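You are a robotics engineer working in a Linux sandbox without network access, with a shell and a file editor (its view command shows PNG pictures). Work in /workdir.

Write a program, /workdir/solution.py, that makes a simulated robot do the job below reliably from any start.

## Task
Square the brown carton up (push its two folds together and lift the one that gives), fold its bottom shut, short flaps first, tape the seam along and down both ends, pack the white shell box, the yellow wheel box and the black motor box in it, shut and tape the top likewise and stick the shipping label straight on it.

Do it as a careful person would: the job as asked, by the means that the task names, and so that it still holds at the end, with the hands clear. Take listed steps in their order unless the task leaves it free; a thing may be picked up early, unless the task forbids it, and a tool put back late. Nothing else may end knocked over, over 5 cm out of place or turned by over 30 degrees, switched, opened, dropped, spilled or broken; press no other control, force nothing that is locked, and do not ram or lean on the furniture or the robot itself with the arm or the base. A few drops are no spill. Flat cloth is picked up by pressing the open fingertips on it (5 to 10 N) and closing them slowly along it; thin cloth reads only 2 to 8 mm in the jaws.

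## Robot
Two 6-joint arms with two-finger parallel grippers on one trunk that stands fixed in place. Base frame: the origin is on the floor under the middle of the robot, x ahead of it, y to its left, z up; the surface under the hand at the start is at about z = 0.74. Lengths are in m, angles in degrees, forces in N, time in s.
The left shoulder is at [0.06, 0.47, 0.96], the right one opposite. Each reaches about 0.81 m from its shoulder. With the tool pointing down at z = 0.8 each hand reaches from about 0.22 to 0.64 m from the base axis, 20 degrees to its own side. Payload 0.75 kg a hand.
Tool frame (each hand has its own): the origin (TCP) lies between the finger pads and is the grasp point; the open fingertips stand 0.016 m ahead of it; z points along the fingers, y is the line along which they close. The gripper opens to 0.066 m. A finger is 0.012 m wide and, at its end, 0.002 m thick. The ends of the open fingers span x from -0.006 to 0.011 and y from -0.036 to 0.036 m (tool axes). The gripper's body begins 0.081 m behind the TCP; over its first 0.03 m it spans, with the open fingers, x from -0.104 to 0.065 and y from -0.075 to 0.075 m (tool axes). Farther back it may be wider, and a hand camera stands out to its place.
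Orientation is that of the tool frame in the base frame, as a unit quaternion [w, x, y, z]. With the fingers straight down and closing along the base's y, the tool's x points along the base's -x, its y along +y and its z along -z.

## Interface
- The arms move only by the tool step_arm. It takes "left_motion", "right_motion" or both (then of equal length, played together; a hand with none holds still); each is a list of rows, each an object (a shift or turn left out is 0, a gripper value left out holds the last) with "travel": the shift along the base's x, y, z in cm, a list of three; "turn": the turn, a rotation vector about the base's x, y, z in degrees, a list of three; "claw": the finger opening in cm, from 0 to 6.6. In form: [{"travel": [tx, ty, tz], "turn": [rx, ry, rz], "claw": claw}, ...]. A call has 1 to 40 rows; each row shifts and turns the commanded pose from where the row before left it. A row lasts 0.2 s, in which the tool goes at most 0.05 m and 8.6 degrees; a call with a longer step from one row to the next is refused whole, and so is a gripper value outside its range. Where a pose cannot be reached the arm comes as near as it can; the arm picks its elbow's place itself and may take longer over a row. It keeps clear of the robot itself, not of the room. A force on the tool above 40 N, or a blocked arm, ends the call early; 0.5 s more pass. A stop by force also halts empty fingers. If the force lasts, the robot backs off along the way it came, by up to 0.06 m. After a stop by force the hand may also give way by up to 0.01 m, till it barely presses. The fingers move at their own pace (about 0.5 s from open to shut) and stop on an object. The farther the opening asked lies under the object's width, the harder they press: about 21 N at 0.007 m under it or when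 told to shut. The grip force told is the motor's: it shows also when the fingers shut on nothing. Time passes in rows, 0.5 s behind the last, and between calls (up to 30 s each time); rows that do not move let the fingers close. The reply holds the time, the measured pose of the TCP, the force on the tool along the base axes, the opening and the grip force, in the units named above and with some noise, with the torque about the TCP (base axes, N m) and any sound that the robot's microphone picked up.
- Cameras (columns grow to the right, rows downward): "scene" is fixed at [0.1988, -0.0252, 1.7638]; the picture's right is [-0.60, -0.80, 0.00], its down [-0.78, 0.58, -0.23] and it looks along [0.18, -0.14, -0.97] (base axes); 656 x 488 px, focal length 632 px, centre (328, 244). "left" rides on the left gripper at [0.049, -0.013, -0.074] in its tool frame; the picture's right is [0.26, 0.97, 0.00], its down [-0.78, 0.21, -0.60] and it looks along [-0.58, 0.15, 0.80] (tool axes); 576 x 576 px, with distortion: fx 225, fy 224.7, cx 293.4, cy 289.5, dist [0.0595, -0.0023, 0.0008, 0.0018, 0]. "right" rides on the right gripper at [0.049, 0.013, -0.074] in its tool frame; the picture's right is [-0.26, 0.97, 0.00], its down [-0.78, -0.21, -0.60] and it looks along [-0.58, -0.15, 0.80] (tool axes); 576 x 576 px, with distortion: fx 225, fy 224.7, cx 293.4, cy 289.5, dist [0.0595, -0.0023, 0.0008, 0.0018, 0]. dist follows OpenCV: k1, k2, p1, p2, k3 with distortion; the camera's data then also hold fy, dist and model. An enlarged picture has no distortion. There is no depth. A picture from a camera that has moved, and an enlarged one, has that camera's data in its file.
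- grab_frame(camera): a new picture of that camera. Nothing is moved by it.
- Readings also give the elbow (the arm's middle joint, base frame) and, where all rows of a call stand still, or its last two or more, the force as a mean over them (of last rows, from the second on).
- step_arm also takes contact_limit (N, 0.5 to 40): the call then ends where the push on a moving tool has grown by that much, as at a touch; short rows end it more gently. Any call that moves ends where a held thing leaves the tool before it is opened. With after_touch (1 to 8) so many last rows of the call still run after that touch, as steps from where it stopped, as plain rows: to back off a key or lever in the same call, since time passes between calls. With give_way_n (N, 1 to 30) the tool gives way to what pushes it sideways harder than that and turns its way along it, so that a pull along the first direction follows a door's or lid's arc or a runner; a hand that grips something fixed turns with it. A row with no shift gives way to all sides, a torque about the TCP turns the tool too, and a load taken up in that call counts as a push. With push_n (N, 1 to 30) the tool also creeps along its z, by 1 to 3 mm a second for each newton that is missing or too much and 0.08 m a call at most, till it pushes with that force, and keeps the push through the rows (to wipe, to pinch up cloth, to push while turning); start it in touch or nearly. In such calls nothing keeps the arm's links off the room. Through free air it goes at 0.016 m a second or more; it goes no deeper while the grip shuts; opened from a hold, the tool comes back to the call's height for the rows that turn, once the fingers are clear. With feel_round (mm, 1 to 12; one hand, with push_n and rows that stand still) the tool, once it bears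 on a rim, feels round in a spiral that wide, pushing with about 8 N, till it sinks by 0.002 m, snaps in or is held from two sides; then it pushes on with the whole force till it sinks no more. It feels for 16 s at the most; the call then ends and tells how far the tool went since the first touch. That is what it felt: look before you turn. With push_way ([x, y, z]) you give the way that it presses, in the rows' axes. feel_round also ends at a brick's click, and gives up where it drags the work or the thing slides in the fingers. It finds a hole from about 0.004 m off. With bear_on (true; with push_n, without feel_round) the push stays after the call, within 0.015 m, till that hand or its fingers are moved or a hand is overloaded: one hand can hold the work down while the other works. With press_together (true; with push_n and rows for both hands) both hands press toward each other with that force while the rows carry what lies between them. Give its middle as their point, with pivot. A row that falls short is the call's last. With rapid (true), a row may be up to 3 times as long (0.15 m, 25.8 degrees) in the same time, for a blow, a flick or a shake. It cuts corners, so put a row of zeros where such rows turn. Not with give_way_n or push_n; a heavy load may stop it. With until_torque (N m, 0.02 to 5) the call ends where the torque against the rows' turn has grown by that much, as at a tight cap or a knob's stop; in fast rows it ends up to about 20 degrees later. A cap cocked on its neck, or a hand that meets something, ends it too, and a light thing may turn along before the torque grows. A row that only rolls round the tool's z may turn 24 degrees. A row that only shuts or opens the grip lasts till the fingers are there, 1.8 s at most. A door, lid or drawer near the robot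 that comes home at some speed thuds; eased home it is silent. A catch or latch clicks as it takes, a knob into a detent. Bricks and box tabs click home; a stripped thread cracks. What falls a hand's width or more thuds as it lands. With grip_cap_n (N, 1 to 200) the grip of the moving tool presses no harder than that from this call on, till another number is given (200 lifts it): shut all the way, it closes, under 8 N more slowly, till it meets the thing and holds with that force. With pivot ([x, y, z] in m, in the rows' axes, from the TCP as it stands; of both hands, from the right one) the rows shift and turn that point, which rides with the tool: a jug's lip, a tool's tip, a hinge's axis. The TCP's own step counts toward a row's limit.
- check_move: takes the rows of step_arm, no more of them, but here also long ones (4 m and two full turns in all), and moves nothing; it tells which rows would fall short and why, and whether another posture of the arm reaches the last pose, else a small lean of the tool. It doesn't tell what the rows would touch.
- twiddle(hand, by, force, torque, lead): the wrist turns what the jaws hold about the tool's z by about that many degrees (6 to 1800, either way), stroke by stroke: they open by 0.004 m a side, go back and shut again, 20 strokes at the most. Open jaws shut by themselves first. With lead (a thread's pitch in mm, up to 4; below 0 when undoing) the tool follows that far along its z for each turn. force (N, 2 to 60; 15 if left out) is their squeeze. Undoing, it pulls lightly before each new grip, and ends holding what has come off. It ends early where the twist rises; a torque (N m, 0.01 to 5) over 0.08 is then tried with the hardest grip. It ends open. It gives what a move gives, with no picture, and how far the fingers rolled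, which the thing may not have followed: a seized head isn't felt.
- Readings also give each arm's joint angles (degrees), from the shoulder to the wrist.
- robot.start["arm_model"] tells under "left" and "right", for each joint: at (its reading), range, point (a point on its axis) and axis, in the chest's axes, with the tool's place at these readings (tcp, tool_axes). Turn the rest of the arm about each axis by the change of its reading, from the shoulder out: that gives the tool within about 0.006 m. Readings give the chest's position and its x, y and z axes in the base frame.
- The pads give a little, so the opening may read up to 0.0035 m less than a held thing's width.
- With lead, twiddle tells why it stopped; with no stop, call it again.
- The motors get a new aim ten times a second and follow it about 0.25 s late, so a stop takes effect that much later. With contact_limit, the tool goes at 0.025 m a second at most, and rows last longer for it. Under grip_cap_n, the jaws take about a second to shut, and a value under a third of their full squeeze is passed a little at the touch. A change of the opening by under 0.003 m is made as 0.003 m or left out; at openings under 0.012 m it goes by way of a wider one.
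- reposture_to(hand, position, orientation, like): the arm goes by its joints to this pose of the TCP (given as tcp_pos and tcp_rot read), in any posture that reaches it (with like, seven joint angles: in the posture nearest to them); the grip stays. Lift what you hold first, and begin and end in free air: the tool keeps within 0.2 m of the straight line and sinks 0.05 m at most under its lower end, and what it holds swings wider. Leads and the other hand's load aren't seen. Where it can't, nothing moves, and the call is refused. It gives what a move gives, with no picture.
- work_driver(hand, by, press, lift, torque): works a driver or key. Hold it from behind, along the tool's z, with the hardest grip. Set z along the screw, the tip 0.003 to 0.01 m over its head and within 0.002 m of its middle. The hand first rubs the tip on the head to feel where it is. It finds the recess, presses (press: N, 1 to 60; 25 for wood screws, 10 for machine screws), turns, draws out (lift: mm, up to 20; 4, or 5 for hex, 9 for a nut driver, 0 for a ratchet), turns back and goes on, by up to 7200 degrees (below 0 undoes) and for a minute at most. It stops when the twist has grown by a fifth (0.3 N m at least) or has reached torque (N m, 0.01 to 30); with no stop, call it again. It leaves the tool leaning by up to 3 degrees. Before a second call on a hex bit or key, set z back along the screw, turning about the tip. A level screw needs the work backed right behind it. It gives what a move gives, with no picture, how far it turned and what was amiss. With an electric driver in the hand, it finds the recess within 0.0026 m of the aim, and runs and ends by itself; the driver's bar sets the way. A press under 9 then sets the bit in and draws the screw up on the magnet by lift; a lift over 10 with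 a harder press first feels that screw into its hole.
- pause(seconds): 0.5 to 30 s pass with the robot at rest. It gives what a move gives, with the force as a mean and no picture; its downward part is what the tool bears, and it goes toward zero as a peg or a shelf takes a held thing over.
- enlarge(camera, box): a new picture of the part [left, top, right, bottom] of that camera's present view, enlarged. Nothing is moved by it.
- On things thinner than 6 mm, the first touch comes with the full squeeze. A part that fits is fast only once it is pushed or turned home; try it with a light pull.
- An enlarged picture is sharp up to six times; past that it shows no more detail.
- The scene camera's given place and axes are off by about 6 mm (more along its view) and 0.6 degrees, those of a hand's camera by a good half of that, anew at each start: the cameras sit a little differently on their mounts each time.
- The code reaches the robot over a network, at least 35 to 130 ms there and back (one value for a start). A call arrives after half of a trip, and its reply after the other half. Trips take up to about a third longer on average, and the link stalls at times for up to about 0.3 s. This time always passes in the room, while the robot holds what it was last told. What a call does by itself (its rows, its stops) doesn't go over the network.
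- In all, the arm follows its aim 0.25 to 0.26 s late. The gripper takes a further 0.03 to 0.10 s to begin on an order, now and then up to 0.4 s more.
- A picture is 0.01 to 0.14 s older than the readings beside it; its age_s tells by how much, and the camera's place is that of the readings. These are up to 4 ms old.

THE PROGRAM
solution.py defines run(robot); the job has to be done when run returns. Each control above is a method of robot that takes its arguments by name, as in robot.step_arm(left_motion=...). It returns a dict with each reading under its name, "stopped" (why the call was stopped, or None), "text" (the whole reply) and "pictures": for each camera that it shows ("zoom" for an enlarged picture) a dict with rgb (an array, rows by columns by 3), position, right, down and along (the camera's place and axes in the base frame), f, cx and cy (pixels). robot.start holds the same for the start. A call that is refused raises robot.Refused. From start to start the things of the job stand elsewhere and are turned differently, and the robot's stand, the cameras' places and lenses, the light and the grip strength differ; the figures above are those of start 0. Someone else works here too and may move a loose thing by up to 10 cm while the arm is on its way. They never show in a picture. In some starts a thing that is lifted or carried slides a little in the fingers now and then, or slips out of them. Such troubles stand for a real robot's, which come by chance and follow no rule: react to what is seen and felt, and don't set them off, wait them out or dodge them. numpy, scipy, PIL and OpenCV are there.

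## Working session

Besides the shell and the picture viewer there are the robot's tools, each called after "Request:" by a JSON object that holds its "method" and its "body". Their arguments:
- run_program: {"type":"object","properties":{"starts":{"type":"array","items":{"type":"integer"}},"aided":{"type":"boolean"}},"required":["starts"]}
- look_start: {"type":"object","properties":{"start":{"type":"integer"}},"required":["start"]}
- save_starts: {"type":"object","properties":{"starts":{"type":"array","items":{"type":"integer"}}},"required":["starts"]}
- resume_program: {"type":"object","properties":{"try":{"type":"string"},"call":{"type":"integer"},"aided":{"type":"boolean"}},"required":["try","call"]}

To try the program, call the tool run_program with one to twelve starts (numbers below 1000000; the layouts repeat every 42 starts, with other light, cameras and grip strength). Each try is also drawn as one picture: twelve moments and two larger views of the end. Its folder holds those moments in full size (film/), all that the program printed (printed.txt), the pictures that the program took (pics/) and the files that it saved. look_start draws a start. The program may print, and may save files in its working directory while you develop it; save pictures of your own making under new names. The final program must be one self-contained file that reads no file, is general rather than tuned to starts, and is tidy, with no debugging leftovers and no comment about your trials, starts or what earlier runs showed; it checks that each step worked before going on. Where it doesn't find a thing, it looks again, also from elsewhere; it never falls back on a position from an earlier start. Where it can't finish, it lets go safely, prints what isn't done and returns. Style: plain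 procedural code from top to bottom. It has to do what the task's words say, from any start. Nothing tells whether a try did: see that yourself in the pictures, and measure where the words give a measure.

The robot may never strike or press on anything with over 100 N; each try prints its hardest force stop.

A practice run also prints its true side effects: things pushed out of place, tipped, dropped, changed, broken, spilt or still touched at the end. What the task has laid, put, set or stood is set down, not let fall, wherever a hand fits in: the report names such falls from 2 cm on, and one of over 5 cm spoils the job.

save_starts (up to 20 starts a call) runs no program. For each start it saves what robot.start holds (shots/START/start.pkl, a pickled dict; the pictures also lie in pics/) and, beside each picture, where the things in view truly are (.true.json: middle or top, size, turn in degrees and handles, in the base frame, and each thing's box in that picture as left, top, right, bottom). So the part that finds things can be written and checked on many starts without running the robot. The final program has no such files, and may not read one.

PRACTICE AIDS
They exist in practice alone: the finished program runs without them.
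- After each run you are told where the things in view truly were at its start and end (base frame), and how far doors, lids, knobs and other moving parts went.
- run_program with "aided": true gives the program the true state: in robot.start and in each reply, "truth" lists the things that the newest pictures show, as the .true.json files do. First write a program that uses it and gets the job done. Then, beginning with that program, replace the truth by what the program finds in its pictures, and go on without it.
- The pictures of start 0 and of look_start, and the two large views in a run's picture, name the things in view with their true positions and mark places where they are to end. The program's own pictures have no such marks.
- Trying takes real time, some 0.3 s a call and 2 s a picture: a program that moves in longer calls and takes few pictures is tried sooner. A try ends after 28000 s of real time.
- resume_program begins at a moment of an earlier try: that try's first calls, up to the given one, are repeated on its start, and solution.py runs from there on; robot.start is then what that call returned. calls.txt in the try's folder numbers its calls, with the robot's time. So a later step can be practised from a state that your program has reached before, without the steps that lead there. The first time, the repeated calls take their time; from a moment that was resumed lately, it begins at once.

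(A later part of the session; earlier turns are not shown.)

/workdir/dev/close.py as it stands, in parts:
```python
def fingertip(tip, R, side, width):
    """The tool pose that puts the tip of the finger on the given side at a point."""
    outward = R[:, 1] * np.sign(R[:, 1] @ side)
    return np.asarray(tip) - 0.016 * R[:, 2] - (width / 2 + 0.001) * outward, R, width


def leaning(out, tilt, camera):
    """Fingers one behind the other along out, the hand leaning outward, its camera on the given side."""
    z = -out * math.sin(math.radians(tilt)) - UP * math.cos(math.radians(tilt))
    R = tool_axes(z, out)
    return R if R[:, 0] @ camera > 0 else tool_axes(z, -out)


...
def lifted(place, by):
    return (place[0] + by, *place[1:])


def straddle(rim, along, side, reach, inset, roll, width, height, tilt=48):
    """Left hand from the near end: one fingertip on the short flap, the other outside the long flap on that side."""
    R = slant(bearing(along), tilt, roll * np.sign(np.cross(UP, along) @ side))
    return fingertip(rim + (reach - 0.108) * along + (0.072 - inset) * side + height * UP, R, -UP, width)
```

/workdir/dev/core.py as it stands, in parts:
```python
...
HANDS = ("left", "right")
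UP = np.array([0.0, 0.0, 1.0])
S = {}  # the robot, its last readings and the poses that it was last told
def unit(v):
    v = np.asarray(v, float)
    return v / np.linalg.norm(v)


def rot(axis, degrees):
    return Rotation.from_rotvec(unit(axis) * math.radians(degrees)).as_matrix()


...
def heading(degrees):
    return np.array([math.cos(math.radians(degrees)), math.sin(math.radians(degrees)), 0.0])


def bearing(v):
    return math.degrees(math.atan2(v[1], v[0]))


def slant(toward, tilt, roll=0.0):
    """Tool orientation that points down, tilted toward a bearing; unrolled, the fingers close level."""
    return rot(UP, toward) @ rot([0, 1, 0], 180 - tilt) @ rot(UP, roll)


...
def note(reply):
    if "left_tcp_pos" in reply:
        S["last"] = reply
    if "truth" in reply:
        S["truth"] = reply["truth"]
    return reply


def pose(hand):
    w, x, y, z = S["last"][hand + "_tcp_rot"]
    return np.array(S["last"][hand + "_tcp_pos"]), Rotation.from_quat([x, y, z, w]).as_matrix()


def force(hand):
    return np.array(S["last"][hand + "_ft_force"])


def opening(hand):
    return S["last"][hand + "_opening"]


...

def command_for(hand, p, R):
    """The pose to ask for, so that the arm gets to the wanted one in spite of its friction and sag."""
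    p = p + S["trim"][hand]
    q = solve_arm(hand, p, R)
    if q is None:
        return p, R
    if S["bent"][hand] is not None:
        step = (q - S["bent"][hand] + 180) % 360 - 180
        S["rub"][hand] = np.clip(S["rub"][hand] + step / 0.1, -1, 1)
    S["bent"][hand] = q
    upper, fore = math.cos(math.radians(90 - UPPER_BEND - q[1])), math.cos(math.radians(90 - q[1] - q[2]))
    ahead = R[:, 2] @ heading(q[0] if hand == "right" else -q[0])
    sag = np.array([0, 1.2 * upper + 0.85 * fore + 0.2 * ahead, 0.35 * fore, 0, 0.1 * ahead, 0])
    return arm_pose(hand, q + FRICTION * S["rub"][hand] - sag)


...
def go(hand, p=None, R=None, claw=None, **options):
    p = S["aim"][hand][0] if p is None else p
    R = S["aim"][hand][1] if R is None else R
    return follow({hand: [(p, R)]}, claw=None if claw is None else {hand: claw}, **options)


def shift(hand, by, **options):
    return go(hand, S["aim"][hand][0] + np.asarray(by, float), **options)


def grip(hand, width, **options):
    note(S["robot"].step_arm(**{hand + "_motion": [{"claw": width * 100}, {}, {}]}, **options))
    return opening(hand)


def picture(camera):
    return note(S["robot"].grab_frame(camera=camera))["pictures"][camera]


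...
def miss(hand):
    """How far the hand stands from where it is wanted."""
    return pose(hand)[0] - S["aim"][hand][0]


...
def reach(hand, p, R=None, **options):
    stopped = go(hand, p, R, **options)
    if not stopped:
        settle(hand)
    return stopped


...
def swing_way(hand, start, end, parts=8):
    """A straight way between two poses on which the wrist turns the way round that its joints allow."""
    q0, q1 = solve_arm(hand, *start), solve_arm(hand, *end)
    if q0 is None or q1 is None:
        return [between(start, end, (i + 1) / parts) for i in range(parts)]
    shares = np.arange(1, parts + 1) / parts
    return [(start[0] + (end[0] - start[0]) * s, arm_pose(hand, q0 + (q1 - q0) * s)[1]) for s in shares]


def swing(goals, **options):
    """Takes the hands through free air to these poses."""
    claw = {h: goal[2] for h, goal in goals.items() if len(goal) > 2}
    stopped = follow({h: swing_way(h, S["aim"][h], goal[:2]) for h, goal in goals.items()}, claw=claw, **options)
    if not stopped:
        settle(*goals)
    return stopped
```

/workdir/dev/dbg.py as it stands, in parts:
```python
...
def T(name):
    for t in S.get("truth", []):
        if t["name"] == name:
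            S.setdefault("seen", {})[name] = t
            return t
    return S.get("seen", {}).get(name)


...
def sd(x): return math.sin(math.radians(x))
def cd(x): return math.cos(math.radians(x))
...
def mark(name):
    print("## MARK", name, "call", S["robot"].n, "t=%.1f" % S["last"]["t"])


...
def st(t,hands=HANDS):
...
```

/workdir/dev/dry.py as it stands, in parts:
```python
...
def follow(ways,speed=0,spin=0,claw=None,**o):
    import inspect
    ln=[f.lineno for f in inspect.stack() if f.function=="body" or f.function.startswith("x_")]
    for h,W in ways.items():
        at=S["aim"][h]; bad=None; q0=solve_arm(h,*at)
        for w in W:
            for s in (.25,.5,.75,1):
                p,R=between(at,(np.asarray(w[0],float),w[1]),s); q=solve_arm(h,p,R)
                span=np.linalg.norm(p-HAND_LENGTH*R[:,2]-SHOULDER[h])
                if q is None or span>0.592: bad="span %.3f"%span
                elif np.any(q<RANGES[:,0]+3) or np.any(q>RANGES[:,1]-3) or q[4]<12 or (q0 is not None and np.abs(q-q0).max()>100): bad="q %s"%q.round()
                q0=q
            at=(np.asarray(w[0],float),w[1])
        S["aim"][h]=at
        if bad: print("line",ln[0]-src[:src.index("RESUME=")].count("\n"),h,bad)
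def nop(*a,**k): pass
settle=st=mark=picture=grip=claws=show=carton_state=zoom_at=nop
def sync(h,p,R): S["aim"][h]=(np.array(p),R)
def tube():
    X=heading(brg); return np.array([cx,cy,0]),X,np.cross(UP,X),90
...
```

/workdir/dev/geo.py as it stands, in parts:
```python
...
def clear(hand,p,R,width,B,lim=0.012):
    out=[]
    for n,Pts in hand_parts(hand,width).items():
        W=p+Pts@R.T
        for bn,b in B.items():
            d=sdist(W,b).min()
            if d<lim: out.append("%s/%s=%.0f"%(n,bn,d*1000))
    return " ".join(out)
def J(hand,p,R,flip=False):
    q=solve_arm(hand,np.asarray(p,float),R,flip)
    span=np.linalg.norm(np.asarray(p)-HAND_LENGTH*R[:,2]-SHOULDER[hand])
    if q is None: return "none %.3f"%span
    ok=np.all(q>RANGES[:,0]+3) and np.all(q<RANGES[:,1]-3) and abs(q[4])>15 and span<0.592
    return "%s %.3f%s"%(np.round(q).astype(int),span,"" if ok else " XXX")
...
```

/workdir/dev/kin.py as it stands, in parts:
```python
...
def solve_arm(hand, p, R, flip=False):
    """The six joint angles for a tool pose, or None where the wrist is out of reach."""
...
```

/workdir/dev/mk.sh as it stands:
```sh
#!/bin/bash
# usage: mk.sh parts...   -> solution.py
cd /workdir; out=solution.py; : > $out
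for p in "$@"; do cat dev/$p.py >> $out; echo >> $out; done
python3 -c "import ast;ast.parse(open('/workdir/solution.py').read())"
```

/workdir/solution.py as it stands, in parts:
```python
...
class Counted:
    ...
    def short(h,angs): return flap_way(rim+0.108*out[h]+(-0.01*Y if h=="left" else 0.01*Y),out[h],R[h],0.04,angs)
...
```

View /workdir/dev/out/a.png

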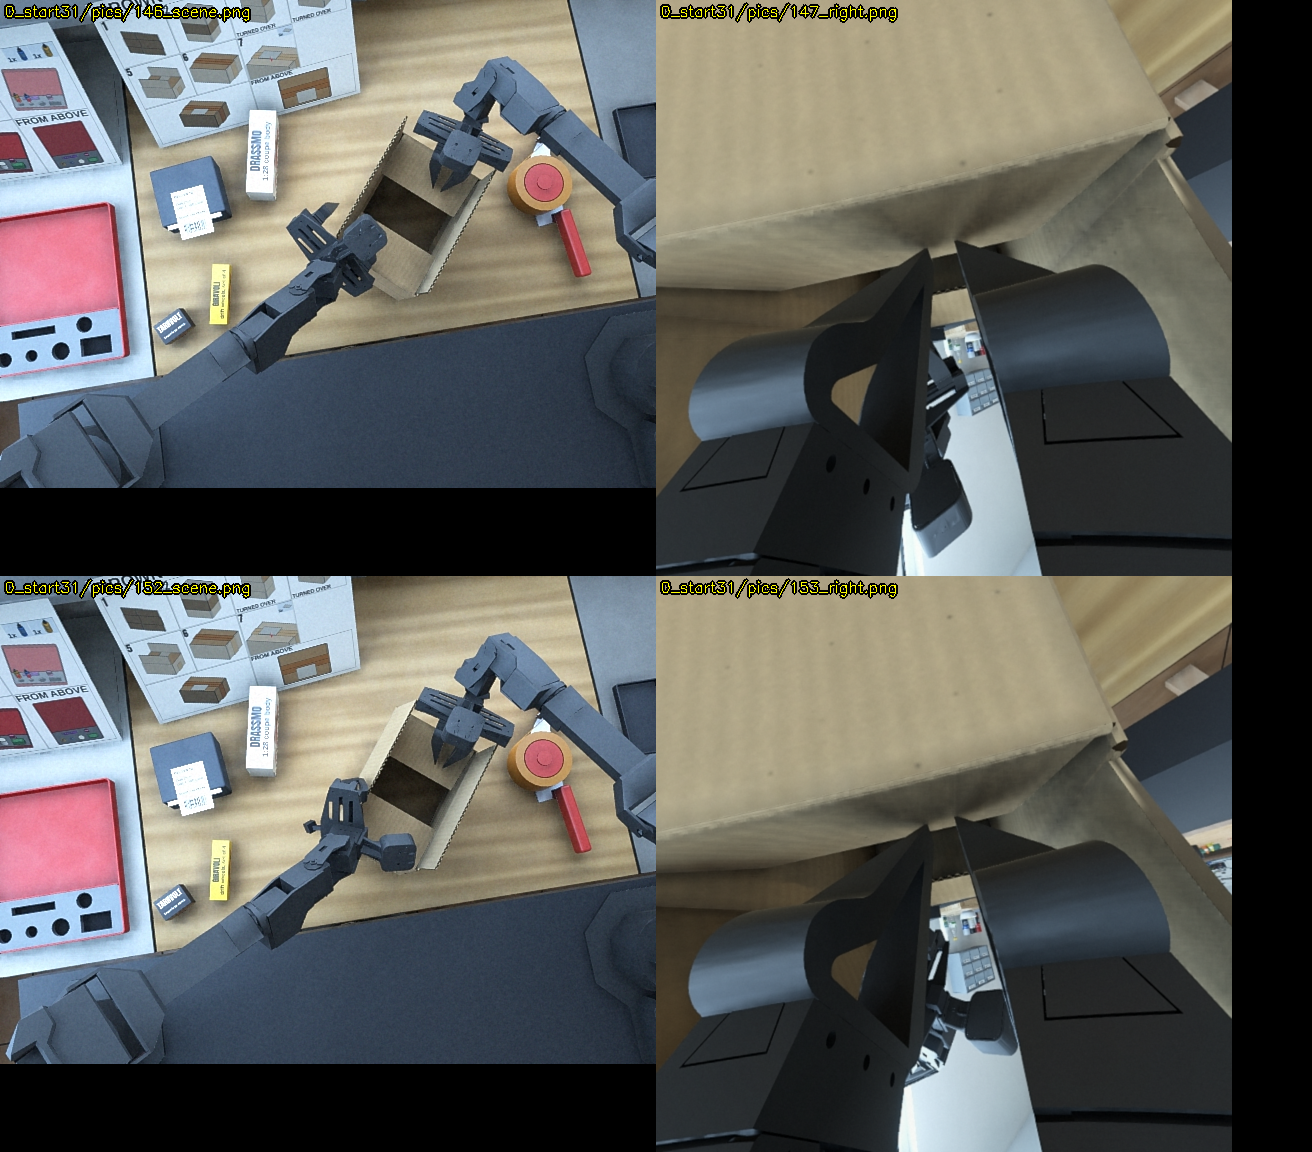

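```bash
cd /workdir; cat >> dev/core.py <<'EOF'


def lead(ways, gain=0.8, **options):
    """Like follow, against a load: after each pose the commands are trimmed by what the hands fell short."""
    for places in zip(*ways.values()):
        stopped = follow({h: [place] for h, place in zip(ways, places)}, **options)
        if stopped:
            return stopped
        for h in ways:
            S["trim"][h] = np.clip(S["trim"][h] - gain * miss(h), -0.035, 0.035)
    return None


def untrim(*hands):
    for h in hands:
        S["trim"][h] = np.zeros(3)
EOF
cat > dev/x.py <<'EOF'
RESUME=104
def body():
    picture("scene")
    m,X,Y,th=tube(); rim=m+0.917*UP
    r=0.034; sg={"left":1,"right":-1}
    def pos(h,beta,gap,ins,psi,w=0.066):
        e,hh=r*sd(beta)-gap*cd(beta),r*cd(beta)+0.002+gap*sd(beta)
        return straddle(rim,sg[h]*X,sg[h]*Y,e,ins,psi,w,hh,tilt=50)
    swing({h:lifted(pos(h,50,0.06,0.035,15),0.03*UP) for h in HANDS}); st("ready")
    follow({h:[pos(h,50,0.03,0.035,15),pos(h,50,0.008,0.047,15),pos(h,65,0,0.048,18)] for h in HANDS},speed=0.1)
    lead({h:[pos(h,80,0,0.048,22),pos(h,90,0,0.048,30),pos(h,90,0,0.048,38)] for h in HANDS},speed=0.08); st("pressed")
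    for psi,w in ((48,.066),(58,.066),(68,.066),(77,.064),(85,.058),(86,.054)):
        lead({h:[pos(h,90,0,0.048,psi,w)] for h in HANDS},speed=0.05,spin=25); st("roll %d"%psi)
    picture("scene"); picture("right"); mark("flap1"); print(S["trim"])
    untrim(*HANDS)
    follow({h:[pos(h,90,0.004,0.05,70),lifted(pos(h,90,0.004,0.05,65),-0.07*sg[h]*X+0.035*UP)] for h in HANDS},speed=0.08); st("out"); picture("scene")
    S["robot"].pause(seconds=5); picture("scene"); st("later"); mark("half")
EOF
dev/mk.sh core kin close dbg x; sed -i 's/^settle=st=/def lead(w,**o): follow(w)\nS["robot"]=type("R",(),{"pause":nop})()\nsettle=st=/' dev/dry.py; python3 dev/dry.py 0.38 -0.096 -39
```

```text
{'left': array([0., 0., 0.]), 'right': array([0., 0., 0.])}
```

Request:
{"method": "resume_program", "body": {"try": "040_start31", "call": 104, "aided": true}}

```text
start 31: the program ran to its end; ended at 186 s after 19 calls; force stops 0; side effects: none; picture: runs/041_start31/film.png
truly, at the start (base frame, m): brown carton middle [0.342, -0.055, 0.742], turned -103.0 degrees; white shell box middle [0.509, 0.133, 0.774], turned -6.0 degrees; brown carton inside top [0.299, -0.045, 0.818], turned -103.0 degrees; yellow wheel box middle [0.314, 0.252, 0.755], turned -10.0 degrees; black motor box middle [0.267, 0.345, 0.758], turned -62.0 degrees; shipping label middle [0.466, 0.273, 0.815], turned -83.0 degrees; brown carton left wall middle [0.35, -0.02, 0.748], turned to 2.0 degrees (shut 90.0, open 0.0); brown carton left top flap middle [0.433, -0.039, 0.748], turned to 0.0 degrees (shut 90.0, open 0.0); brown carton front top flap middle [0.429, -0.074, 0.742], turned to 0.0 degrees (shut 90.0, open 0.0); brown carton left bottom flap middle [0.267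, -0.002, 0.748], turned to 0.0 degrees (shut 90.0, open 0.0); brown carton front bottom flap middle [0.256, -0.035, 0.742], turned to 0.0 degrees (shut 90.0, open 0.0); brown carton back wall middle [0.31, -0.201, 0.751], turned to 178.0 degrees (shut 90.0, open 0.0); brown carton back top flap middle [0.396, -0.22, 0.751], turned to 0.0 degrees (shut 90.0, open 0.0); brown carton back bottom flap middle [0.223, -0.182, 0.751], turned to 0.0 degrees (shut 90.0, open 0.0); label feeder middle [0.504, 0.278, 0.777], turned -83.0 degrees; red tape gun middle [0.389, -0.399, 0.769], turned 7.0 degrees
truly, at the end (base frame, m): brown carton middle [0.348, -0.169, 0.866], turned -32.0 degrees; white shell box middle [0.565, 0.133, 0.774], turned -10.0 degrees; brown carton inside top [0.389, -0.103, 0.911], turned -32.0 degrees; yellow wheel box middle [0.314, 0.252, 0.755], turned -10.0 degrees; black motor box middle [0.267, 0.345, 0.758], turned -62.0 degrees; shipping label middle [0.466, 0.273, 0.815], turned -83.0 degrees; brown carton right bottom flap middle [0.452, -0.143, 0.918], turned to 82.2 degrees (shut 90.0, open 0.0); brown carton left bottom flap middle [0.326, -0.064, 0.918], turned to 82.9 degrees (shut 90.0, open 0.0); brown carton front bottom flap middle [0.356, -0.156, 0.953], turned to 22.1 degrees (shut 90.0, open 0.0); brown carton right wall middle [0.484, -0.163, 0.866], turned to 89.8 degrees (shut 90.0, open 0.0); brown carton back bottom flap middle [0.424, -0.048, 0.954], turned to 17.5 degrees (shut 90.0, open 0.0); brown carton left wall middle [0.294, -0.044, 0.866], turned to 89.8 degrees (shut 90.0, open 0.0); brown carton back wall middle [0.43, -0.038, 0.866], turned to 90.2 degrees (shut 90.0, open 0.0); brown carton right top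 flap middle [0.484, -0.163, 0.782], turned to -0.0 degrees (shut 90.0, open 0.0); brown carton left top flap middle [0.294, -0.044, 0.782], turned to -1.2 degrees (shut 90.0, open 0.0); brown carton front top flap middle [0.348, -0.168, 0.778], turned to 0.6 degrees (shut 90.0, open 0.0)
truly, parts that move: brown carton left wall turns from 90 (shut) to 0 (open) degrees: 2 at the start, 2 to 89.8 on the way, 89.8 at the end; brown carton left top flap turns from 90 (shut) to 0 (open) degrees: 0 at the start, -1.2 to 0 on the way, -1.2 at the end; brown carton front top flap turns from 90 (shut) to 0 (open) degrees: 0 at the start, 0 to 1.2 on the way, 0.6 at the end; brown carton left bottom flap turns from 90 (shut) to 0 (open) degrees: 0 at the start, 0 to 110.2 on the way, 82.9 at the end; brown carton front bottom flap turns from 90 (shut) to 0 (open) degrees: 0 at the start, -1.4 to 51.5 on the way, 22.1 at the end; brown carton back wall turns from 90 (shut) to 0 (open) degrees: 178 at the start, 90.2 to 178 on the way, 90.2 at the end; brown carton back top flap turns from 90 (shut) to 0 (open) degrees: 0 at the start, 0 to 1.5 on the way, 1.2 at the end; brown carton back bottom flap turns from 90 (shut) to 0 (open) degrees: 0 at the start, -1.7 to 40.1 on the way, 17.5 at the end
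restored 040 call 104
ready     l e=[ 0  1 -1] F=[ 2 -6  0] r e=[1 0 1] F=[-5 -1 -3] | c=0.336,-0.159,0.866 y=-39 t=90 lw=87 lb=57 rb=58 fb=-1 bb=-2
pressed   l e=[-1  0  0] F=[-1  5  3] r e=[-2  1  0] F=[-5 -1  3] | c=0.335,-0.159,0.866 y=-39 t=90 lw=88 lb=93 rb=107 fb=2 bb=-2
roll 48   l e=[ 1  2 -1] F=[-3  8  3] r e=[0 0 0] F=[-8 -3  3] | c=0.338,-0.159,0.866 y=-39 t=90 lw=88 lb=94 rb=106 fb=9 bb=4
roll 58   l e=[ 3  3 -1] F=[-2  9  2] r e=[ 0 -2  1] F=[-9 -6  2] | c=0.340,-0.159,0.866 y=-38 t=90 lw=87 lb=94 rb=104 fb=14 bb=10
roll 68   l e=[ 5  5 -2] F=[ 0 14  2] r e=[ 0 -3  0] F=[-10  -8   1] | c=0.341,-0.159,0.866 y=-38 t=90 lw=87 lb=94 rb=103 fb=21 bb=17
roll 77   l e=[ 7  6 -2] F=[ 1 16  1] r e=[ 0 -3 -1] F=[-11 -11   4] | c=0.341,-0.159,0.866 y=-37 t=90 lw=87 lb=92 rb=100 fb=33 bb=26
roll 85   l e=[5 3 0] F=[ 2 14  0] r e=[-1  0  0] F=[-11 -10   2] | c=0.342,-0.162,0.866 y=-34 t=90 lw=87 lb=89 rb=98 fb=46 bb=34
roll 86   l e=[1 0 0] F=[ 4 12  0] r e=[-2  2 -1] F=[-14  -9   2] | c=0.340,-0.162,0.866 y=-34 t=90 lw=88 lb=90 rb=100 fb=52 bb=40
## MARK flap1 call 119 t=178.1
{'left': array([-0.017, -0.013, -0.004]), 'right': array([ 0.002,  0.002, -0.005])}
out       l e=[-1  0 -1] F=[ 3 -6 -2] r e=[-1 -1  5] F=[-10  -3  -1] | c=0.348,-0.169,0.866 y=-32 t=90 lw=90 lb=83 rb=82 fb=22 bb=18
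later     l e=[-1  0 -1] F=[ 3 -6 -2] r e=[-1 -1  5] F=[-10  -3  -1] | c=0.348,-0.169,0.866 y=-32 t=90 lw=90 lb=83 rb=82 fb=22 bb=18
## MARK half call 123 t=180.4
## END call 123
```

```bash
cd /workdir
cat > dev/t.py <<'EOF'
from geo import *
def gunpose(C,X,x,h,phi,cam):
    Y=np.cross(UP,X); u=-(sd(phi)*X+cd(phi)*UP); w=-Y; v=np.cross(w,u)
    p=C+x*X+h*UP-0.1854*u+0.033*v+0.009*Y
    return p,np.column_stack([cam*u,np.cross(Y,cam*u),Y])
for cx,cy,brg,z in ((0.389,-0.103,-32,.92),(0.40,-0.10,-42,.845),(0.32,-0.12,-42,.92),(0.36,-0.10,0,.92)):
    X=heading(brg);C=np.array([cx,cy,z]); print("==",cx,cy,brg,z)
    for x,h,phi in ((.124,-.05,70),(.124,-.05,45),(.12,.01,30),(.08,.012,0),(0,.012,-10),(-.1,.012,-30),(-.124,-.02,-70),(-.124,-.05,-80)):
        print(x,phi," | ".join(J('right',*gunpose(C,X,x,h,phi,c),f).replace(" XXX","X") for c,f in ((1,0),(1,1),(-1,0))))
EOF
cd dev; python3 t.py
```

```text
== 0.389 -0.103 -32 0.92
0.124 70 [  5  51  81 117  64 -69] 0.496 | [  5  51  81 -63 -64 111] 0.496 | [  5  51  81 117  64 111] 0.496
0.124 45 [  7  38  90 116  60 -90] 0.468 | [  7  38  90 -64 -60  90] 0.468 | [  7  38  90 116  60  90] 0.468
0.12 30 [ 10  23  94 113  53 -95] 0.454 | [ 10  23  94 -67 -53  85] 0.454 | [ 10  23  94 113  53  85] 0.454
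0.08 0 [  24    5  111  124   42 -132] 0.388 | [ 24   5 111 -56 -42  48] 0.388 | [ 24   5 111 124  42  48] 0.388
0 -10 [  42   -3  121  149   32 -163] 0.346 | [ 42  -3 121 -31 -32  17] 0.346 | [ 42  -3 121 149  32  17] 0.346
-0.1 -30 [  73   -2  123 -152   34  126] 0.340 | [ 73  -2 123  28 -34 -54] 0.340 | [  73   -2  123 -152   34  -54] 0.340
-0.124 -70 [  92   20  118 -138   57   84] 0.359 | [ 92  20 118  42 -57 -96] 0.359 | [  92   20  118 -138   57  -96] 0.359
-0.124 -80 [  94   31  117 -139   64   79] 0.367 | [  94   31  117   41  -64 -101] 0.367 | [  94   31  117 -139   64 -101] 0.367
== 0.4 -0.1 -42 0.845
0.124 70 [  3  56  92 130  68 -86] 0.462 | [  3  56  92 -50 -68  94] 0.462 | [  3  56  92 130  68  94] 0.462
0.124 45 [   6   42  102  132   64 -109] 0.425 | [  6  42 102 -48 -64  71] 0.425 | [  6  42 102 132  64  71] 0.425
0.12 30 [  10   25  109  131   56 -117] 0.399 | [ 10  25 109 -49 -56  63] 0.399 | [ 10  25 109 131  56  63] 0.399
0.08 0 [  27   10  122  151   46 -159] 0.343 | [ 27  10 122 -29 -46  21] 0.343 | [ 27  10 122 151  46  21] 0.343
0 -10 [ 47   7 127 179  43 171] 0.323X | [ 47   7 127  -1 -43  -9] 0.323 | [ 47   7 127 179  43  -9] 0.323X
-0.1 -30 [  75   14  119 -143   49  124] 0.358 | [ 75  14 119  37 -49 -56] 0.358 | [  75   14  119 -143   49  -56] 0.358
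-0.124 -70 [  90   39  103 -131   63   82] 0.422 | [ 90  39 103  49 -63 -98] 0.422 | [  90   39  103 -131   63  -98] 0.422
-0.124 -80 [  91   49   98 -131   67   76] 0.441 | [  91   49   98   49  -67 -104] 0.441 | [  91   49   98 -131   67 -104] 0.441
== 0.32 -0.12 -42 0.92
0.124 70 [  0  36 117 129  72 -89] 0.367 | [  0  36 117 -51 -72  91] 0.367 | [  0  36 117 129  72  91] 0.367
0.124 45 [   4   21  123  130   65 -108] 0.340 | [  4  21 123 -50 -65  72] 0.340 | [  4  21 123 130  65  72] 0.340
0.12 30 [   9    3  124  126   52 -110] 0.335 | [  9   3 124 -54 -52  70] 0.335 | [  9   3 124 126  52  70] 0.335
0.08 0 [  32  -12  132  149   34 -154] 0.299 | [ 32 -12 132 -31 -34  26] 0.299 | [ 32 -12 132 149  34  26] 0.299
0 -10 [  57  -14  133 -161   30  153] 0.294 | [ 57 -14 133  19 -30 -27] 0.294 | [  57  -14  133 -161   30  -27] 0.294
-0.1 -30 [  88    0  120 -121   49  102] 0.351 | [ 88   0 120  59 -49 -78] 0.351 | [  88    0  120 -121   49  -78] 0.351
-0.124 -70 [ 101   27  106 -117   64   69] 0.410 | [ 101   27  106   63  -64 -111] 0.410 | [ 101   27  106 -117   64 -111] 0.410
-0.124 -80 [ 103   37  103 -119   68   66] 0.420 | [ 103   37  103   61  -68 -114] 0.420 | [ 103   37  103 -119   68 -114] 0.420
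== 0.36 -0.1 0 0.92
0.124 70 none 0.638 | none 0.638 | none 0.638
0.124 45 none 0.606 | none 0.606 | none 0.606
0.12 30 [ 18  51  44  92  72 -65] 0.581 | [ 18  51  44 -88 -72 115] 0.581 | [ 18  51  44  92  72 115] 0.581
0.08 0 [  23   22   87   98   68 -111] 0.477 | [ 23  22  87 -82 -68  69] 0.477 | [23 22 87 98 68 69] 0.477
0 -10 [  31    4  112  105   63 -130] 0.385 | [ 31   4 112 -75 -63  50] 0.385 | [ 31   4 112 105  63  50] 0.385
-0.1 -30 [  53  -17  138  124   47 -165] 0.270 | [ 53 -17 138 -56 -47  15] 0.270 | [ 53 -17 138 124  47  15] 0.270
-0.124 -70 [ 86  -3 156 175  63 112] 0.183X | [ 86  -3 156  -5 -63 -68] 0.183 | [ 86  -3 156 175  63 -68] 0.183X
-0.124 -80 [  90   16  156 -180   82  100] 0.181X | [ 90  16 156   0 -82 -80] 0.181 | [  90   16  156 -180   82  -80] 0.181X
```

```bash
cd /workdir; python3 - <<'EOF'
s=open('dev/core.py').read()
s=s.replace('''    q = solve_arm(hand, p, R)
    if q is None:
        return p, R
    if S["bent"]''','''    q = solve_arm(hand, p, R, flipped(hand))
    if q is None:
        return p, R
    if S["bent"]''')
s=s.replace('''def command_for(''','''def flipped(hand):
    """Whether the wrist is bent upward."""
    return S.get("flip", {}).get(hand, False)


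def command_for(''')
s=s.replace("q0, q1 = solve_arm(hand, *start), solve_arm(hand, *end)","q0, q1 = solve_arm(hand, *start, flipped(hand)), solve_arm(hand, *end, flipped(hand))")
s+='''

def reposture(hand, p, R, flip=False):
    """Moves an arm by its joints, also to the other side of the wrist's dead centre."""
    S.setdefault("flip", {})[hand] = flip
    untrim(hand)
    told = command_for(hand, np.asarray(p, float), R)
    x, y, z, w = Rotation.from_matrix(told[1]).as_quat()
    like = np.insert(solve_arm(hand, *told, flip), 2, 0.0)
    reply = note(S["robot"].reposture_to(hand=hand, position=[float(v) for v in told[0]],
                                         orientation=[float(v) for v in (w, x, y, z)], like=[float(v) for v in like]))
    S["aim"][hand], S["told"][hand] = (np.asarray(p, float), R), told
    return reply["stopped"]
'''
open('dev/core.py','w').write(s)
s=open('dev/dry.py').read()
s=s.replace("q0=solve_arm(h,*at)","q0=solve_arm(h,*at,flipped(h))").replace("q=solve_arm(h,p,R)","q=solve_arm(h,p,R,flipped(h))").replace("q[4]<12","abs(q[4])<12")
s=s.replace("def sync(","def reposture(h,p,R,flip=False):\n    S.setdefault('flip',{})[h]=flip; S['aim'][h]=(np.array(p),R); print('reposture',h,solve_arm(h,np.array(p),R,flip).round())\ngs=nop\ndef gun_lying(): return np.array([0.298,-0.428,0.769]),heading(7)\ndef sync(")
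open('dev/dry.py','w').write(s)
EOF
cat > dev/gundbg.py <<'EOF'
def gun_lying():
    t=T("red tape gun"); return np.array(t["handles"][0]),heading(t["yaw"])
def gun_truth():
    """roller centre and axes u, v, w from the truth (assumes w about the tool's -z)"""
    t=T("red tape gun"); p,R=pose("right")
    c=np.array(t["centre"]); h=np.array(t["handles"][0])
    d=unit(c-h); w=-R[:,2]; w=unit(w-d*(w@d))
    u=rot(w,-10.7)@d; v=np.cross(w,u)
    return h+0.2354*u-0.033*v, np.column_stack([u,v,w])
def gs(tag):
    t=T("red tape gun"); p,R=pose("right"); r,G=gun_truth(); u=R.T@G[:,0]
    print("%-9s"%tag,"roller",r,"h@tool",(R.T@(np.array(t["handles"][0])-p)*1000).round().astype(int),"pry %.1f piv %.1f"%(math.degrees(math.asin(u[1])),math.degrees(math.asin(u[2]))),
      "e",(miss("right")*1000).round().astype(int),"F",force("right").round().astype(int),"Tz %.2f"%(R[:,2]@S["last"]["right_torque"]),"o=%.4f"%opening("right"))
EOF
cat > dev/x.py <<'EOF'
RESUME=123
def body():
    picture("scene")
    m,X,Y,th=tube(); rim=m+0.917*UP; brg=bearing(X)
    R={"left":slant(brg-50,42),"right":slant(brg+130,38)}; sg={"left":1,"right":-1}; xs={"left":-0.03,"right":0.025}
    def pos(h,al,gap=0.0,r=0.05,w=0.004):
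        o=sg[h]*Y; tip=rim+xs[h]*X+0.072*o+0.003*UP+r*(UP*cd(al)-o*sd(al))+(gap+0.002)*(o*cd(al)+UP*sd(al))
        return fingertip(tip,R[h],o,w)
    follow({h:[lifted(S["aim"][h],0.06*UP+0.03*sg[h]*Y)] for h in HANDS})
    swing({h:lifted(pos(h,18,0.03),0.05*UP) for h in HANDS}); follow({h:[pos(h,18,0.02),pos(h,18,0.005)] for h in HANDS}); st("ready")
    for al in (25,35,50,65,80,90):
        lead({h:[pos(h,al)] for h in HANDS},speed=0.06); st("long %d"%al)
    S["trim"]["left"]=np.array([0,0,-0.02]); follow({"left":[pos("left",90)]})
    R["left"]=slant(brg-50,42,-8); xs["left"]=-0.035
    print("up?",R["left"][:,1]*np.sign(R["left"][:,1]@-Y)@UP)
    follow({"left":[pos("left",90,w=w) for w in (0.004,0.02,0.035,0.05,0.066)]},speed=0.03); st("opened")
    R["left"]=slant(brg-50,42,0); follow({"left":[pos("left",90,w=0.066)]}); st("level")
    untrim("right"); shift("right",0.07*UP-0.04*Y); picture("scene"); st("held"); mark("held")
    h,u=gun_lying(); g=h+0.048*u; g[2]=0.763
    RG=leaning(np.cross(UP,u),0,u); RG=rot(UP,12)@RG
    q=solve_arm("right",g,RG); print(q)
    swing({"right":(g+0.2*UP,RG,0.05)}); reach("right",g+0.06*UP); go("right",g,speed=0.08); grip("right",0.0); picture("scene"); picture("right"); gs("grip")
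    shift("right",0.03*UP,speed=0.05); gs("lift"); shift("right",0.15*UP,speed=0.1); gs("lift"); picture("scene"); mark("lifted")
EOF
dev/mk.sh core kin close dbg gundbg x; python3 dev/dry.py 0.389 -0.103 -32
```

```text
up? 0.09312498143425121
[  9.51   17.893 134.047   0.     28.06  170.51 ]
```

Request:
{"method": "resume_program", "body": {"try": "041_start31", "call": 123, "aided": true}}

```text
start 31: the program crashed; ended at 204 s after 17 calls; force stops 0; side effects: parcel back bottom is still touched; parcel front bottom is still touched; picture: runs/042_start31/film.png
truly, at the start (base frame, m): brown carton middle [0.342, -0.055, 0.742], turned -103.0 degrees; white shell box middle [0.509, 0.133, 0.774], turned -6.0 degrees; brown carton inside top [0.299, -0.045, 0.818], turned -103.0 degrees; yellow wheel box middle [0.314, 0.252, 0.755], turned -10.0 degrees; black motor box middle [0.267, 0.345, 0.758], turned -62.0 degrees; shipping label middle [0.466, 0.273, 0.815], turned -83.0 degrees; brown carton left wall middle [0.35, -0.02, 0.748], turned to 2.0 degrees (shut 90.0, open 0.0); brown carton left top flap middle [0.433, -0.039, 0.748], turned to 0.0 degrees (shut 90.0, open 0.0); brown carton front top flap middle [0.429, -0.074, 0.742], turned to 0.0 degrees (shut 90.0, open 0.0); brown carton left bottom flap middle [0.267, -0.002, 0.748], turned to 0.0 degrees (shut 90.0, open 0.0); brown carton front bottom flap middle [0.256, -0.035, 0.742], turned to 0.0 degrees (shut 90.0, open 0.0); brown carton back wall middle [0.31, -0.201, 0.751], turned to 178.0 degrees (shut 90.0, open 0.0); brown carton back top flap middle [0.396, -0.22, 0.751], turned to 0.0 degrees (shut 90.0, open 0.0); brown carton back bottom flap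 middle [0.223, -0.182, 0.751], turned to 0.0 degrees (shut 90.0, open 0.0); label feeder middle [0.504, 0.278, 0.777], turned -83.0 degrees; red tape gun middle [0.389, -0.399, 0.769], turned 7.0 degrees
truly, at the end (base frame, m): brown carton middle [0.354, -0.17, 0.866], turned -21.0 degrees; white shell box middle [0.565, 0.133, 0.774], turned -10.0 degrees; brown carton inside top [0.381, -0.098, 0.911], turned -21.0 degrees; yellow wheel box middle [0.314, 0.252, 0.755], turned -10.0 degrees; black motor box middle [0.267, 0.345, 0.758], turned -62.0 degrees; shipping label middle [0.466, 0.273, 0.815], turned -83.0 degrees; brown carton left bottom flap middle [0.313, -0.072, 0.914], turned to 89.2 degrees (shut 90.0, open 0.0); brown carton back bottom flap middle [0.396, -0.062, 0.925], turned to 78.5 degrees (shut 90.0, open 0.0); brown carton front bottom flap middle [0.367, -0.135, 0.923], turned to 81.0 degrees (shut 90.0, open 0.0); brown carton left wall middle [0.277, -0.058, 0.866], turned to 89.4 degrees (shut 90.0, open 0.0); brown carton back wall middle [0.41, -0.027, 0.866], turned to 90.6 degrees (shut 90.0, open 0.0); brown carton right bottom flap middle [0.451, -0.124, 0.914], turned to 89.1 degrees (shut 90.0, open 0.0); brown carton right wall middle [0.486, -0.138, 0.866], turned to 89.4 degrees (shut 90.0, open 0.0); brown carton left top flap middle [0.276, -0.058, 0.782], turned to -1.2 degrees (shut 90.0, open 0.0); brown carton back top flap middle [0.409, -0.028, 0.778], turned to 1.6 degrees (shut 90.0, open 0.0); brown carton front top flap middle [0.353, -0.171, 0.778], turned to -1.2 degrees (shut 90.0, open 0.0)
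truly, parts that move: brown carton left wall turns from 90 (shut) to 0 (open) degrees: 2 at the start, 2 to 89.9 on the way, 89.4 at the end; brown carton left top flap turns from 90 (shut) to 0 (open) degrees: 0 at the start, -1.2 to 0 on the way, -1.2 at the end; brown carton front top flap turns from 90 (shut) to 0 (open) degrees: 0 at the start, -6.3 to 1.2 on the way, -1.2 at the end; brown carton left bottom flap turns from 90 (shut) to 0 (open) degrees: 0 at the start, 0 to 93.7 on the way, 89.2 at the end; brown carton front bottom flap turns from 90 (shut) to 0 (open) degrees: 0 at the start, -1.4 to 90.3 on the way, 81 at the end; brown carton back wall turns from 90 (shut) to 0 (open) degrees: 178 at the start, 90.1 to 178 on the way, 90.6 at the end; brown carton back top flap turns from 90 (shut) to 0 (open) degrees: 0 at the start, 0 to 5.7 on the way, 1.6 at the end; brown carton back bottom flap turns from 90 (shut) to 0 (open) degrees: 0 at the start, -1.7 to 90.3 on the way, 78.5 at the end
no saved aim
ready     l e=[-1 -3  3] F=[-1  3  1] r e=[0 2 1] F=[-5 -3  0] | c=0.347,-0.171,0.866 y=-31 t=90 lw=90 lb=83 rb=82 fb=22 bb=18
long 25   l e=[6 5 2] F=[-4 14  2] r e=[ 0 -1  3] F=[ -8 -10   3] | c=0.352,-0.168,0.866 y=-28 t=90 lw=90 lb=83 rb=82 fb=23 bb=22
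long 35   l e=[16  9  6] F=[-1 22  6] r e=[ 3 -4  6] F=[-10 -19  12] | c=0.358,-0.166,0.866 y=-28 t=90 lw=90 lb=83 rb=83 fb=25 bb=25
long 50   l e=[-3 -6  1] F=[0 7 5] r e=[2 0 0] F=[-6 -9  6] | c=0.355,-0.174,0.866 y=-22 t=90 lw=90 lb=88 rb=87 fb=57 bb=52
long 65   l e=[-3 -4  2] F=[5 2 8] r e=[0 1 2] F=[-4 -8  7] | c=0.356,-0.171,0.866 y=-20 t=90 lw=90 lb=89 rb=88 fb=73 bb=63
long 80   l e=[-4 -2  1] F=[5 0 8] r e=[-1  2  3] F=[ 2 -5 12] | c=0.356,-0.169,0.866 y=-20 t=90 lw=90 lb=90 rb=90 fb=90 bb=80
long 90   l e=[-6 -3  0] F=[ 2 -2  8] r e=[ 1  4 11] F=[ 0 -4 18] | c=0.358,-0.165,0.866 y=-20 t=90 lw=90 lb=90 rb=90 fb=90 bb=90
up? 0.09312498143425121
opened    l e=[ 9  2 10] F=[ 7 -6  4] r e=[ 1  5 11] F=[-2 -5 21] | c=0.358,-0.164,0.866 y=-20 t=90 lw=89 lb=90 rb=90 fb=90 bb=79
level     l e=[ 6  1 10] F=[ 6 -6  4] r e=[ 1  5 11] F=[-2 -4 20] | c=0.358,-0.164,0.866 y=-20 t=90 lw=89 lb=90 rb=90 fb=90 bb=80
held      l e=[ 2 -2 11] F=[ 5 -6  4] r e=[3 1 4] F=[5 3 0] | c=0.354,-0.170,0.866 y=-21 t=90 lw=89 lb=89 rb=89 fb=81 bb=78
## MARK held call 17 t=203.5
## END call 17
Traceback (most recent call last):
  File "solution.py", line 470, in run
    body()
    ~~~~^^
  File "solution.py", line 541, in body
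    h,u=gun_lying(); g=h+0.048*u; g[2]=0.763
        ~~~~~~~~~^^
  File "solution.py", line 510, in gun_lying
    t=T("red tape gun"); return np.array(t["handles"][0]),heading(t["yaw"])
                                         ~^^^^^^^^^^^
TypeError: 'NoneType' object is not subscriptable
```

```bash
cd /workdir; cat > dev/x.py <<'EOF'
RESUME=119
def body():
    picture("scene")
    m,X,Y,th=tube(); rim=m+0.917*UP; brg=bearing(X)
    R={"left":slant(brg-50,42),"right":slant(brg+130,38)}; sg={"left":1,"right":-1}; xs={"left":-0.03,"right":0.0}; W={"left":0.066,"right":0.004}
    def pos(h,al,gap=0.0,r=0.052):
        o=sg[h]*Y; tip=rim+xs[h]*X+0.072*o+0.003*UP+r*(UP*cd(al)-o*sd(al))+(gap+0.002)*(o*cd(al)+UP*sd(al))
        return fingertip(tip,R[h],o,W[h])
    for h in ("right","left"):
        untrim(h); p=straddle(rim,sg[h]*X,sg[h]*Y,0.034,0.05,68,0.066,0.007,tilt=50)
        follow({h:[p,lifted(p,-0.07*sg[h]*X+0.035*UP),lifted(p,-0.06*sg[h]*X+0.11*UP)]},speed=0.1); st("out")
        swing({h:lifted(pos(h,20,0.025),0.05*UP)}); follow({h:[pos(h,20,0.02),pos(h,20,0.005)]}); st("ready")
        for al in (30,45,60,75,90):
            lead({h:[pos(h,al)]},speed=0.06); st("long %d"%al)
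        S["trim"][h]=S["trim"][h]*[0.5,0.5,0]+[0,0,-0.015 if h=="right" else -0.04]; follow({h:[pos(h,90)]}); st("press")
    untrim("right"); shift("right",0.07*UP-0.04*Y); picture("scene"); st("held"); mark("held")
    h,u=np.array([0.389,-0.399,0.769])-0.094*heading(7)-0.018*heading(97),heading(7); g=h+0.048*u; g[2]=0.763
    RG=leaning(np.cross(UP,u),0,u); RG=rot(UP,12)@RG
    swing({"right":(g+0.2*UP,RG,0.05)}); reach("right",g+0.06*UP); go("right",g,speed=0.08); grip("right",0.0); picture("scene"); picture("right"); gs("grip"); mark("gripped")
    shift("right",0.03*UP,speed=0.05); gs("lift"); shift("right",0.15*UP,speed=0.1); gs("lift"); picture("scene"); mark("lifted")
EOF
dev/mk.sh core kin close dbg gundbg x; python3 dev/dry.py 0.389 -0.103 -34
```

```text
line 11 right span 0.618
line 12 right span 0.595
```

Request:
{"method": "resume_program", "body": {"try": "041_start31", "call": 119, "aided": true}}

```text
start 31: the program ran to its end; ended at 226 s after 38 calls; force stops 0; side effects: parcel back bottom is still touched; parcel gun is still touched; picture: runs/043_start31/film.png
truly, at the start (base frame, m): brown carton middle [0.342, -0.055, 0.742], turned -103.0 degrees; white shell box middle [0.509, 0.133, 0.774], turned -6.0 degrees; brown carton inside top [0.299, -0.045, 0.818], turned -103.0 degrees; yellow wheel box middle [0.314, 0.252, 0.755], turned -10.0 degrees; black motor box middle [0.267, 0.345, 0.758], turned -62.0 degrees; shipping label middle [0.466, 0.273, 0.815], turned -83.0 degrees; brown carton left wall middle [0.35, -0.02, 0.748], turned to 2.0 degrees (shut 90.0, open 0.0); brown carton left top flap middle [0.433, -0.039, 0.748], turned to 0.0 degrees (shut 90.0, open 0.0); brown carton front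 top flap middle [0.429, -0.074, 0.742], turned to 0.0 degrees (shut 90.0, open 0.0); brown carton left bottom flap middle [0.267, -0.002, 0.748], turned to 0.0 degrees (shut 90.0, open 0.0); brown carton front bottom flap middle [0.256, -0.035, 0.742], turned to 0.0 degrees (shut 90.0, open 0.0); brown carton back wall middle [0.31, -0.201, 0.751], turned to 178.0 degrees (shut 90.0, open 0.0); brown carton back top flap middle [0.396, -0.22, 0.751], turned to 0.0 degrees (shut 90.0, open 0.0); brown carton back bottom flap middle [0.223, -0.182, 0.751], turned to 0.0 degrees (shut 90.0, open 0.0); label feeder middle [0.504, 0.278, 0.777], turned -83.0 degrees; red tape gun middle [0.389, -0.399, 0.769], turned 7.0 degrees
truly, at the end (base frame, m): brown carton middle [0.312, -0.182, 0.866], turned -43.0 degrees; white shell box middle [0.565, 0.133, 0.774], turned -10.0 degrees; brown carton inside top [0.364, -0.126, 0.911], turned -43.0 degrees; yellow wheel box middle [0.314, 0.252, 0.755], turned -10.0 degrees; black motor box middle [0.267, 0.345, 0.758], turned -62.0 degrees; shipping label middle [0.466, 0.273, 0.815], turned -83.0 degrees; brown carton left bottom flap middle [0.311, -0.077, 0.914], turned to 88.1 degrees (shut 90.0, open 0.0); brown carton back bottom flap middle [0.399, -0.093, 0.942], turned to 49.5 degrees (shut 90.0, open 0.0); red tape gun middle [0.384, -0.39, 0.94], turned 24.0 degrees; brown carton front bottom flap middle [0.333, -0.16, 0.94], turned to 52.4 degrees (shut 90.0, open 0.0); brown carton left wall middle [0.283, -0.051, 0.866], turned to 88.6 degrees (shut 90.0, open 0.0); brown carton back wall middle [0.419, -0.071, 0.866], turned to 91.4 degrees (shut 90.0, open 0.0); brown carton right bottom flap middle [0.42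, -0.176, 0.914], turned to 88.0 degrees (shut 90.0, open 0.0); brown carton left top flap middle [0.282, -0.051, 0.781], turned to -1.2 degrees (shut 90.0, open 0.0); brown carton right wall middle [0.448, -0.202, 0.866], turned to 88.6 degrees (shut 90.0, open 0.0); brown carton back top flap middle [0.421, -0.068, 0.777], turned to -6.1 degrees (shut 90.0, open 0.0)
truly, parts that move: brown carton left wall turns from 90 (shut) to 0 (open) degrees: 2 at the start, 2 to 90.8 on the way, 88.6 at the end; brown carton left top flap turns from 90 (shut) to 0 (open) degrees: 0 at the start, -1.2 to 0 on the way, -1.2 at the end; brown carton front top flap turns from 90 (shut) to 0 (open) degrees: 0 at the start, -1.5 to 5.3 on the way, 5.2 at the end; brown carton left bottom flap turns from 90 (shut) to 0 (open) degrees: 0 at the start, 0 to 93.7 on the way, 88.1 at the end; brown carton front bottom flap turns from 90 (shut) to 0 (open) degrees: 0 at the start, -1.4 to 90.3 on the way, 52.4 at the end; brown carton back wall turns from 90 (shut) to 0 (open) degrees: 178 at the start, 89.2 to 178 on the way, 91.4 at the end; brown carton back top flap turns from 90 (shut) to 0 (open) degrees: 0 at the start, -6.1 to 3.1 on the way, -6.1 at the end; brown carton back bottom flap turns from 90 (shut) to 0 (open) degrees: 0 at the start, -1.7 to 49.5 on the way, 49.5 at the end
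r e=[3 1 2] F=[-5 -8  1] | c=0.321,-0.178,0.866 y=-39 t=90 lw=90 lb=86 rb=86 fb=42 bb=36
long 30   l e=[-11 -10   2] F=[0 6 2] r e=[ 1 -1  3] F=[-6 -9  3] | c=0.322,-0.176,0.866 y=-39 t=90 lw=90 lb=87 rb=87 fb=52 bb=36
long 45   l e=[-11  -9   2] F=[2 4 2] r e=[1 2 2] F=[-6 -7  4] | c=0.322,-0.175,0.866 y=-38 t=90 lw=89 lb=88 rb=88 fb=65 bb=37
long 60   l e=[-11  -9   2] F=[1 5 3] r e=[1 0 2] F=[-6 -7  4] | c=0.322,-0.175,0.866 y=-38 t=90 lw=89 lb=89 rb=89 fb=76 bb=37
long 75   l e=[-11 -10   2] F=[1 5 3] r e=[2 1 2] F=[ 0 -3  6] | c=0.322,-0.175,0.866 y=-38 t=90 lw=89 lb=90 rb=90 fb=87 bb=37
long 90   l e=[-10  -9   2] F=[1 6 1] r e=[ 2  0 11] F=[ 2 -6 22] | c=0.323,-0.174,0.866 y=-38 t=90 lw=89 lb=90 rb=90 fb=90 bb=37
press     l e=[-10  -9   2] F=[0 6 3] r e=[ 2  0 11] F=[ 4 -3 18] | c=0.323,-0.174,0.866 y=-38 t=90 lw=89 lb=90 rb=90 fb=90 bb=37
out       l e=[ 1 -1 -3] F=[ 0  0 -4] r e=[ 3  0 11] F=[ 4 -2 17] | c=0.323,-0.173,0.866 y=-38 t=90 lw=89 lb=90 rb=90 fb=90 bb=19
ready     l e=[ 2 -2 11] F=[-3  4  6] r e=[ 3  0 11] F=[ 4 -3 15] | c=0.323,-0.173,0.866 y=-38 t=90 lw=89 lb=90 rb=90 fb=90 bb=34
long 30   l e=[ 2 -1  7] F=[-6  9  4] r e=[ 2  0 11] F=[ 4 -3 17] | c=0.323,-0.173,0.866 y=-38 t=90 lw=89 lb=90 rb=90 fb=90 bb=45
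long 45   l e=[ 5  2 -2] F=[-2  6  2] r e=[ 2  0 11] F=[ 4 -2 16] | c=0.323,-0.173,0.866 y=-38 t=90 lw=89 lb=90 rb=90 fb=90 bb=25
long 60   l e=[5 2 4] F=[2 6 6] r e=[ 2  0 11] F=[ 2 -6 17] | c=0.323,-0.173,0.866 y=-38 t=90 lw=89 lb=90 rb=90 fb=90 bb=36
long 75   l e=[ 6  2 14] F=[ 1 13 16] r e=[ 2  0 11] F=[ 0 -8 18] | c=0.322,-0.175,0.866 y=-38 t=90 lw=88 lb=90 rb=90 fb=90 bb=39
long 90   l e=[ 7 -2 26] F=[-2 15 26] r e=[ 1 -1 11] F=[-2 -7 16] | c=0.320,-0.177,0.866 y=-39 t=90 lw=87 lb=90 rb=90 fb=90 bb=43
press     l e=[ 8 -5 24] F=[-6 13 33] r e=[ 1 -1 10] F=[ 2 -7 17] | c=0.319,-0.178,0.866 y=-40 t=90 lw=87 lb=90 rb=90 fb=90 bb=46
held      l e=[ 2 -8 23] F=[-4  5 29] r e=[-1 -1  8] F=[ 4  3 -1] | c=0.312,-0.182,0.866 y=-42 t=90 lw=88 lb=88 rb=88 fb=52 bb=48
## MARK held call 144 t=206.2
grip      roller [ 0.531 -0.366  0.769] h@tool [-46   4  -9] pry -5.7 piv 0.3 e [ 0  4 -3] F [0 0 6] Tz 0.07 o=0.0216
## MARK gripped call 154 t=222.4
lift      roller [ 0.531 -0.37   0.783] h@tool [-44   4 -11] pry -4.6 piv 3.5 e [-1  3 -5] F [  0   1 -10] Tz -0.06 o=0.0216
lift      roller [ 0.534 -0.381  0.929] h@tool [-46   7 -12] pry -3.0 piv 4.2 e [ 0  2 -7] F [ 1 -1 -8] Tz -0.02 o=0.0216
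## MARK lifted call 157 t=225.9
## END call 157
```

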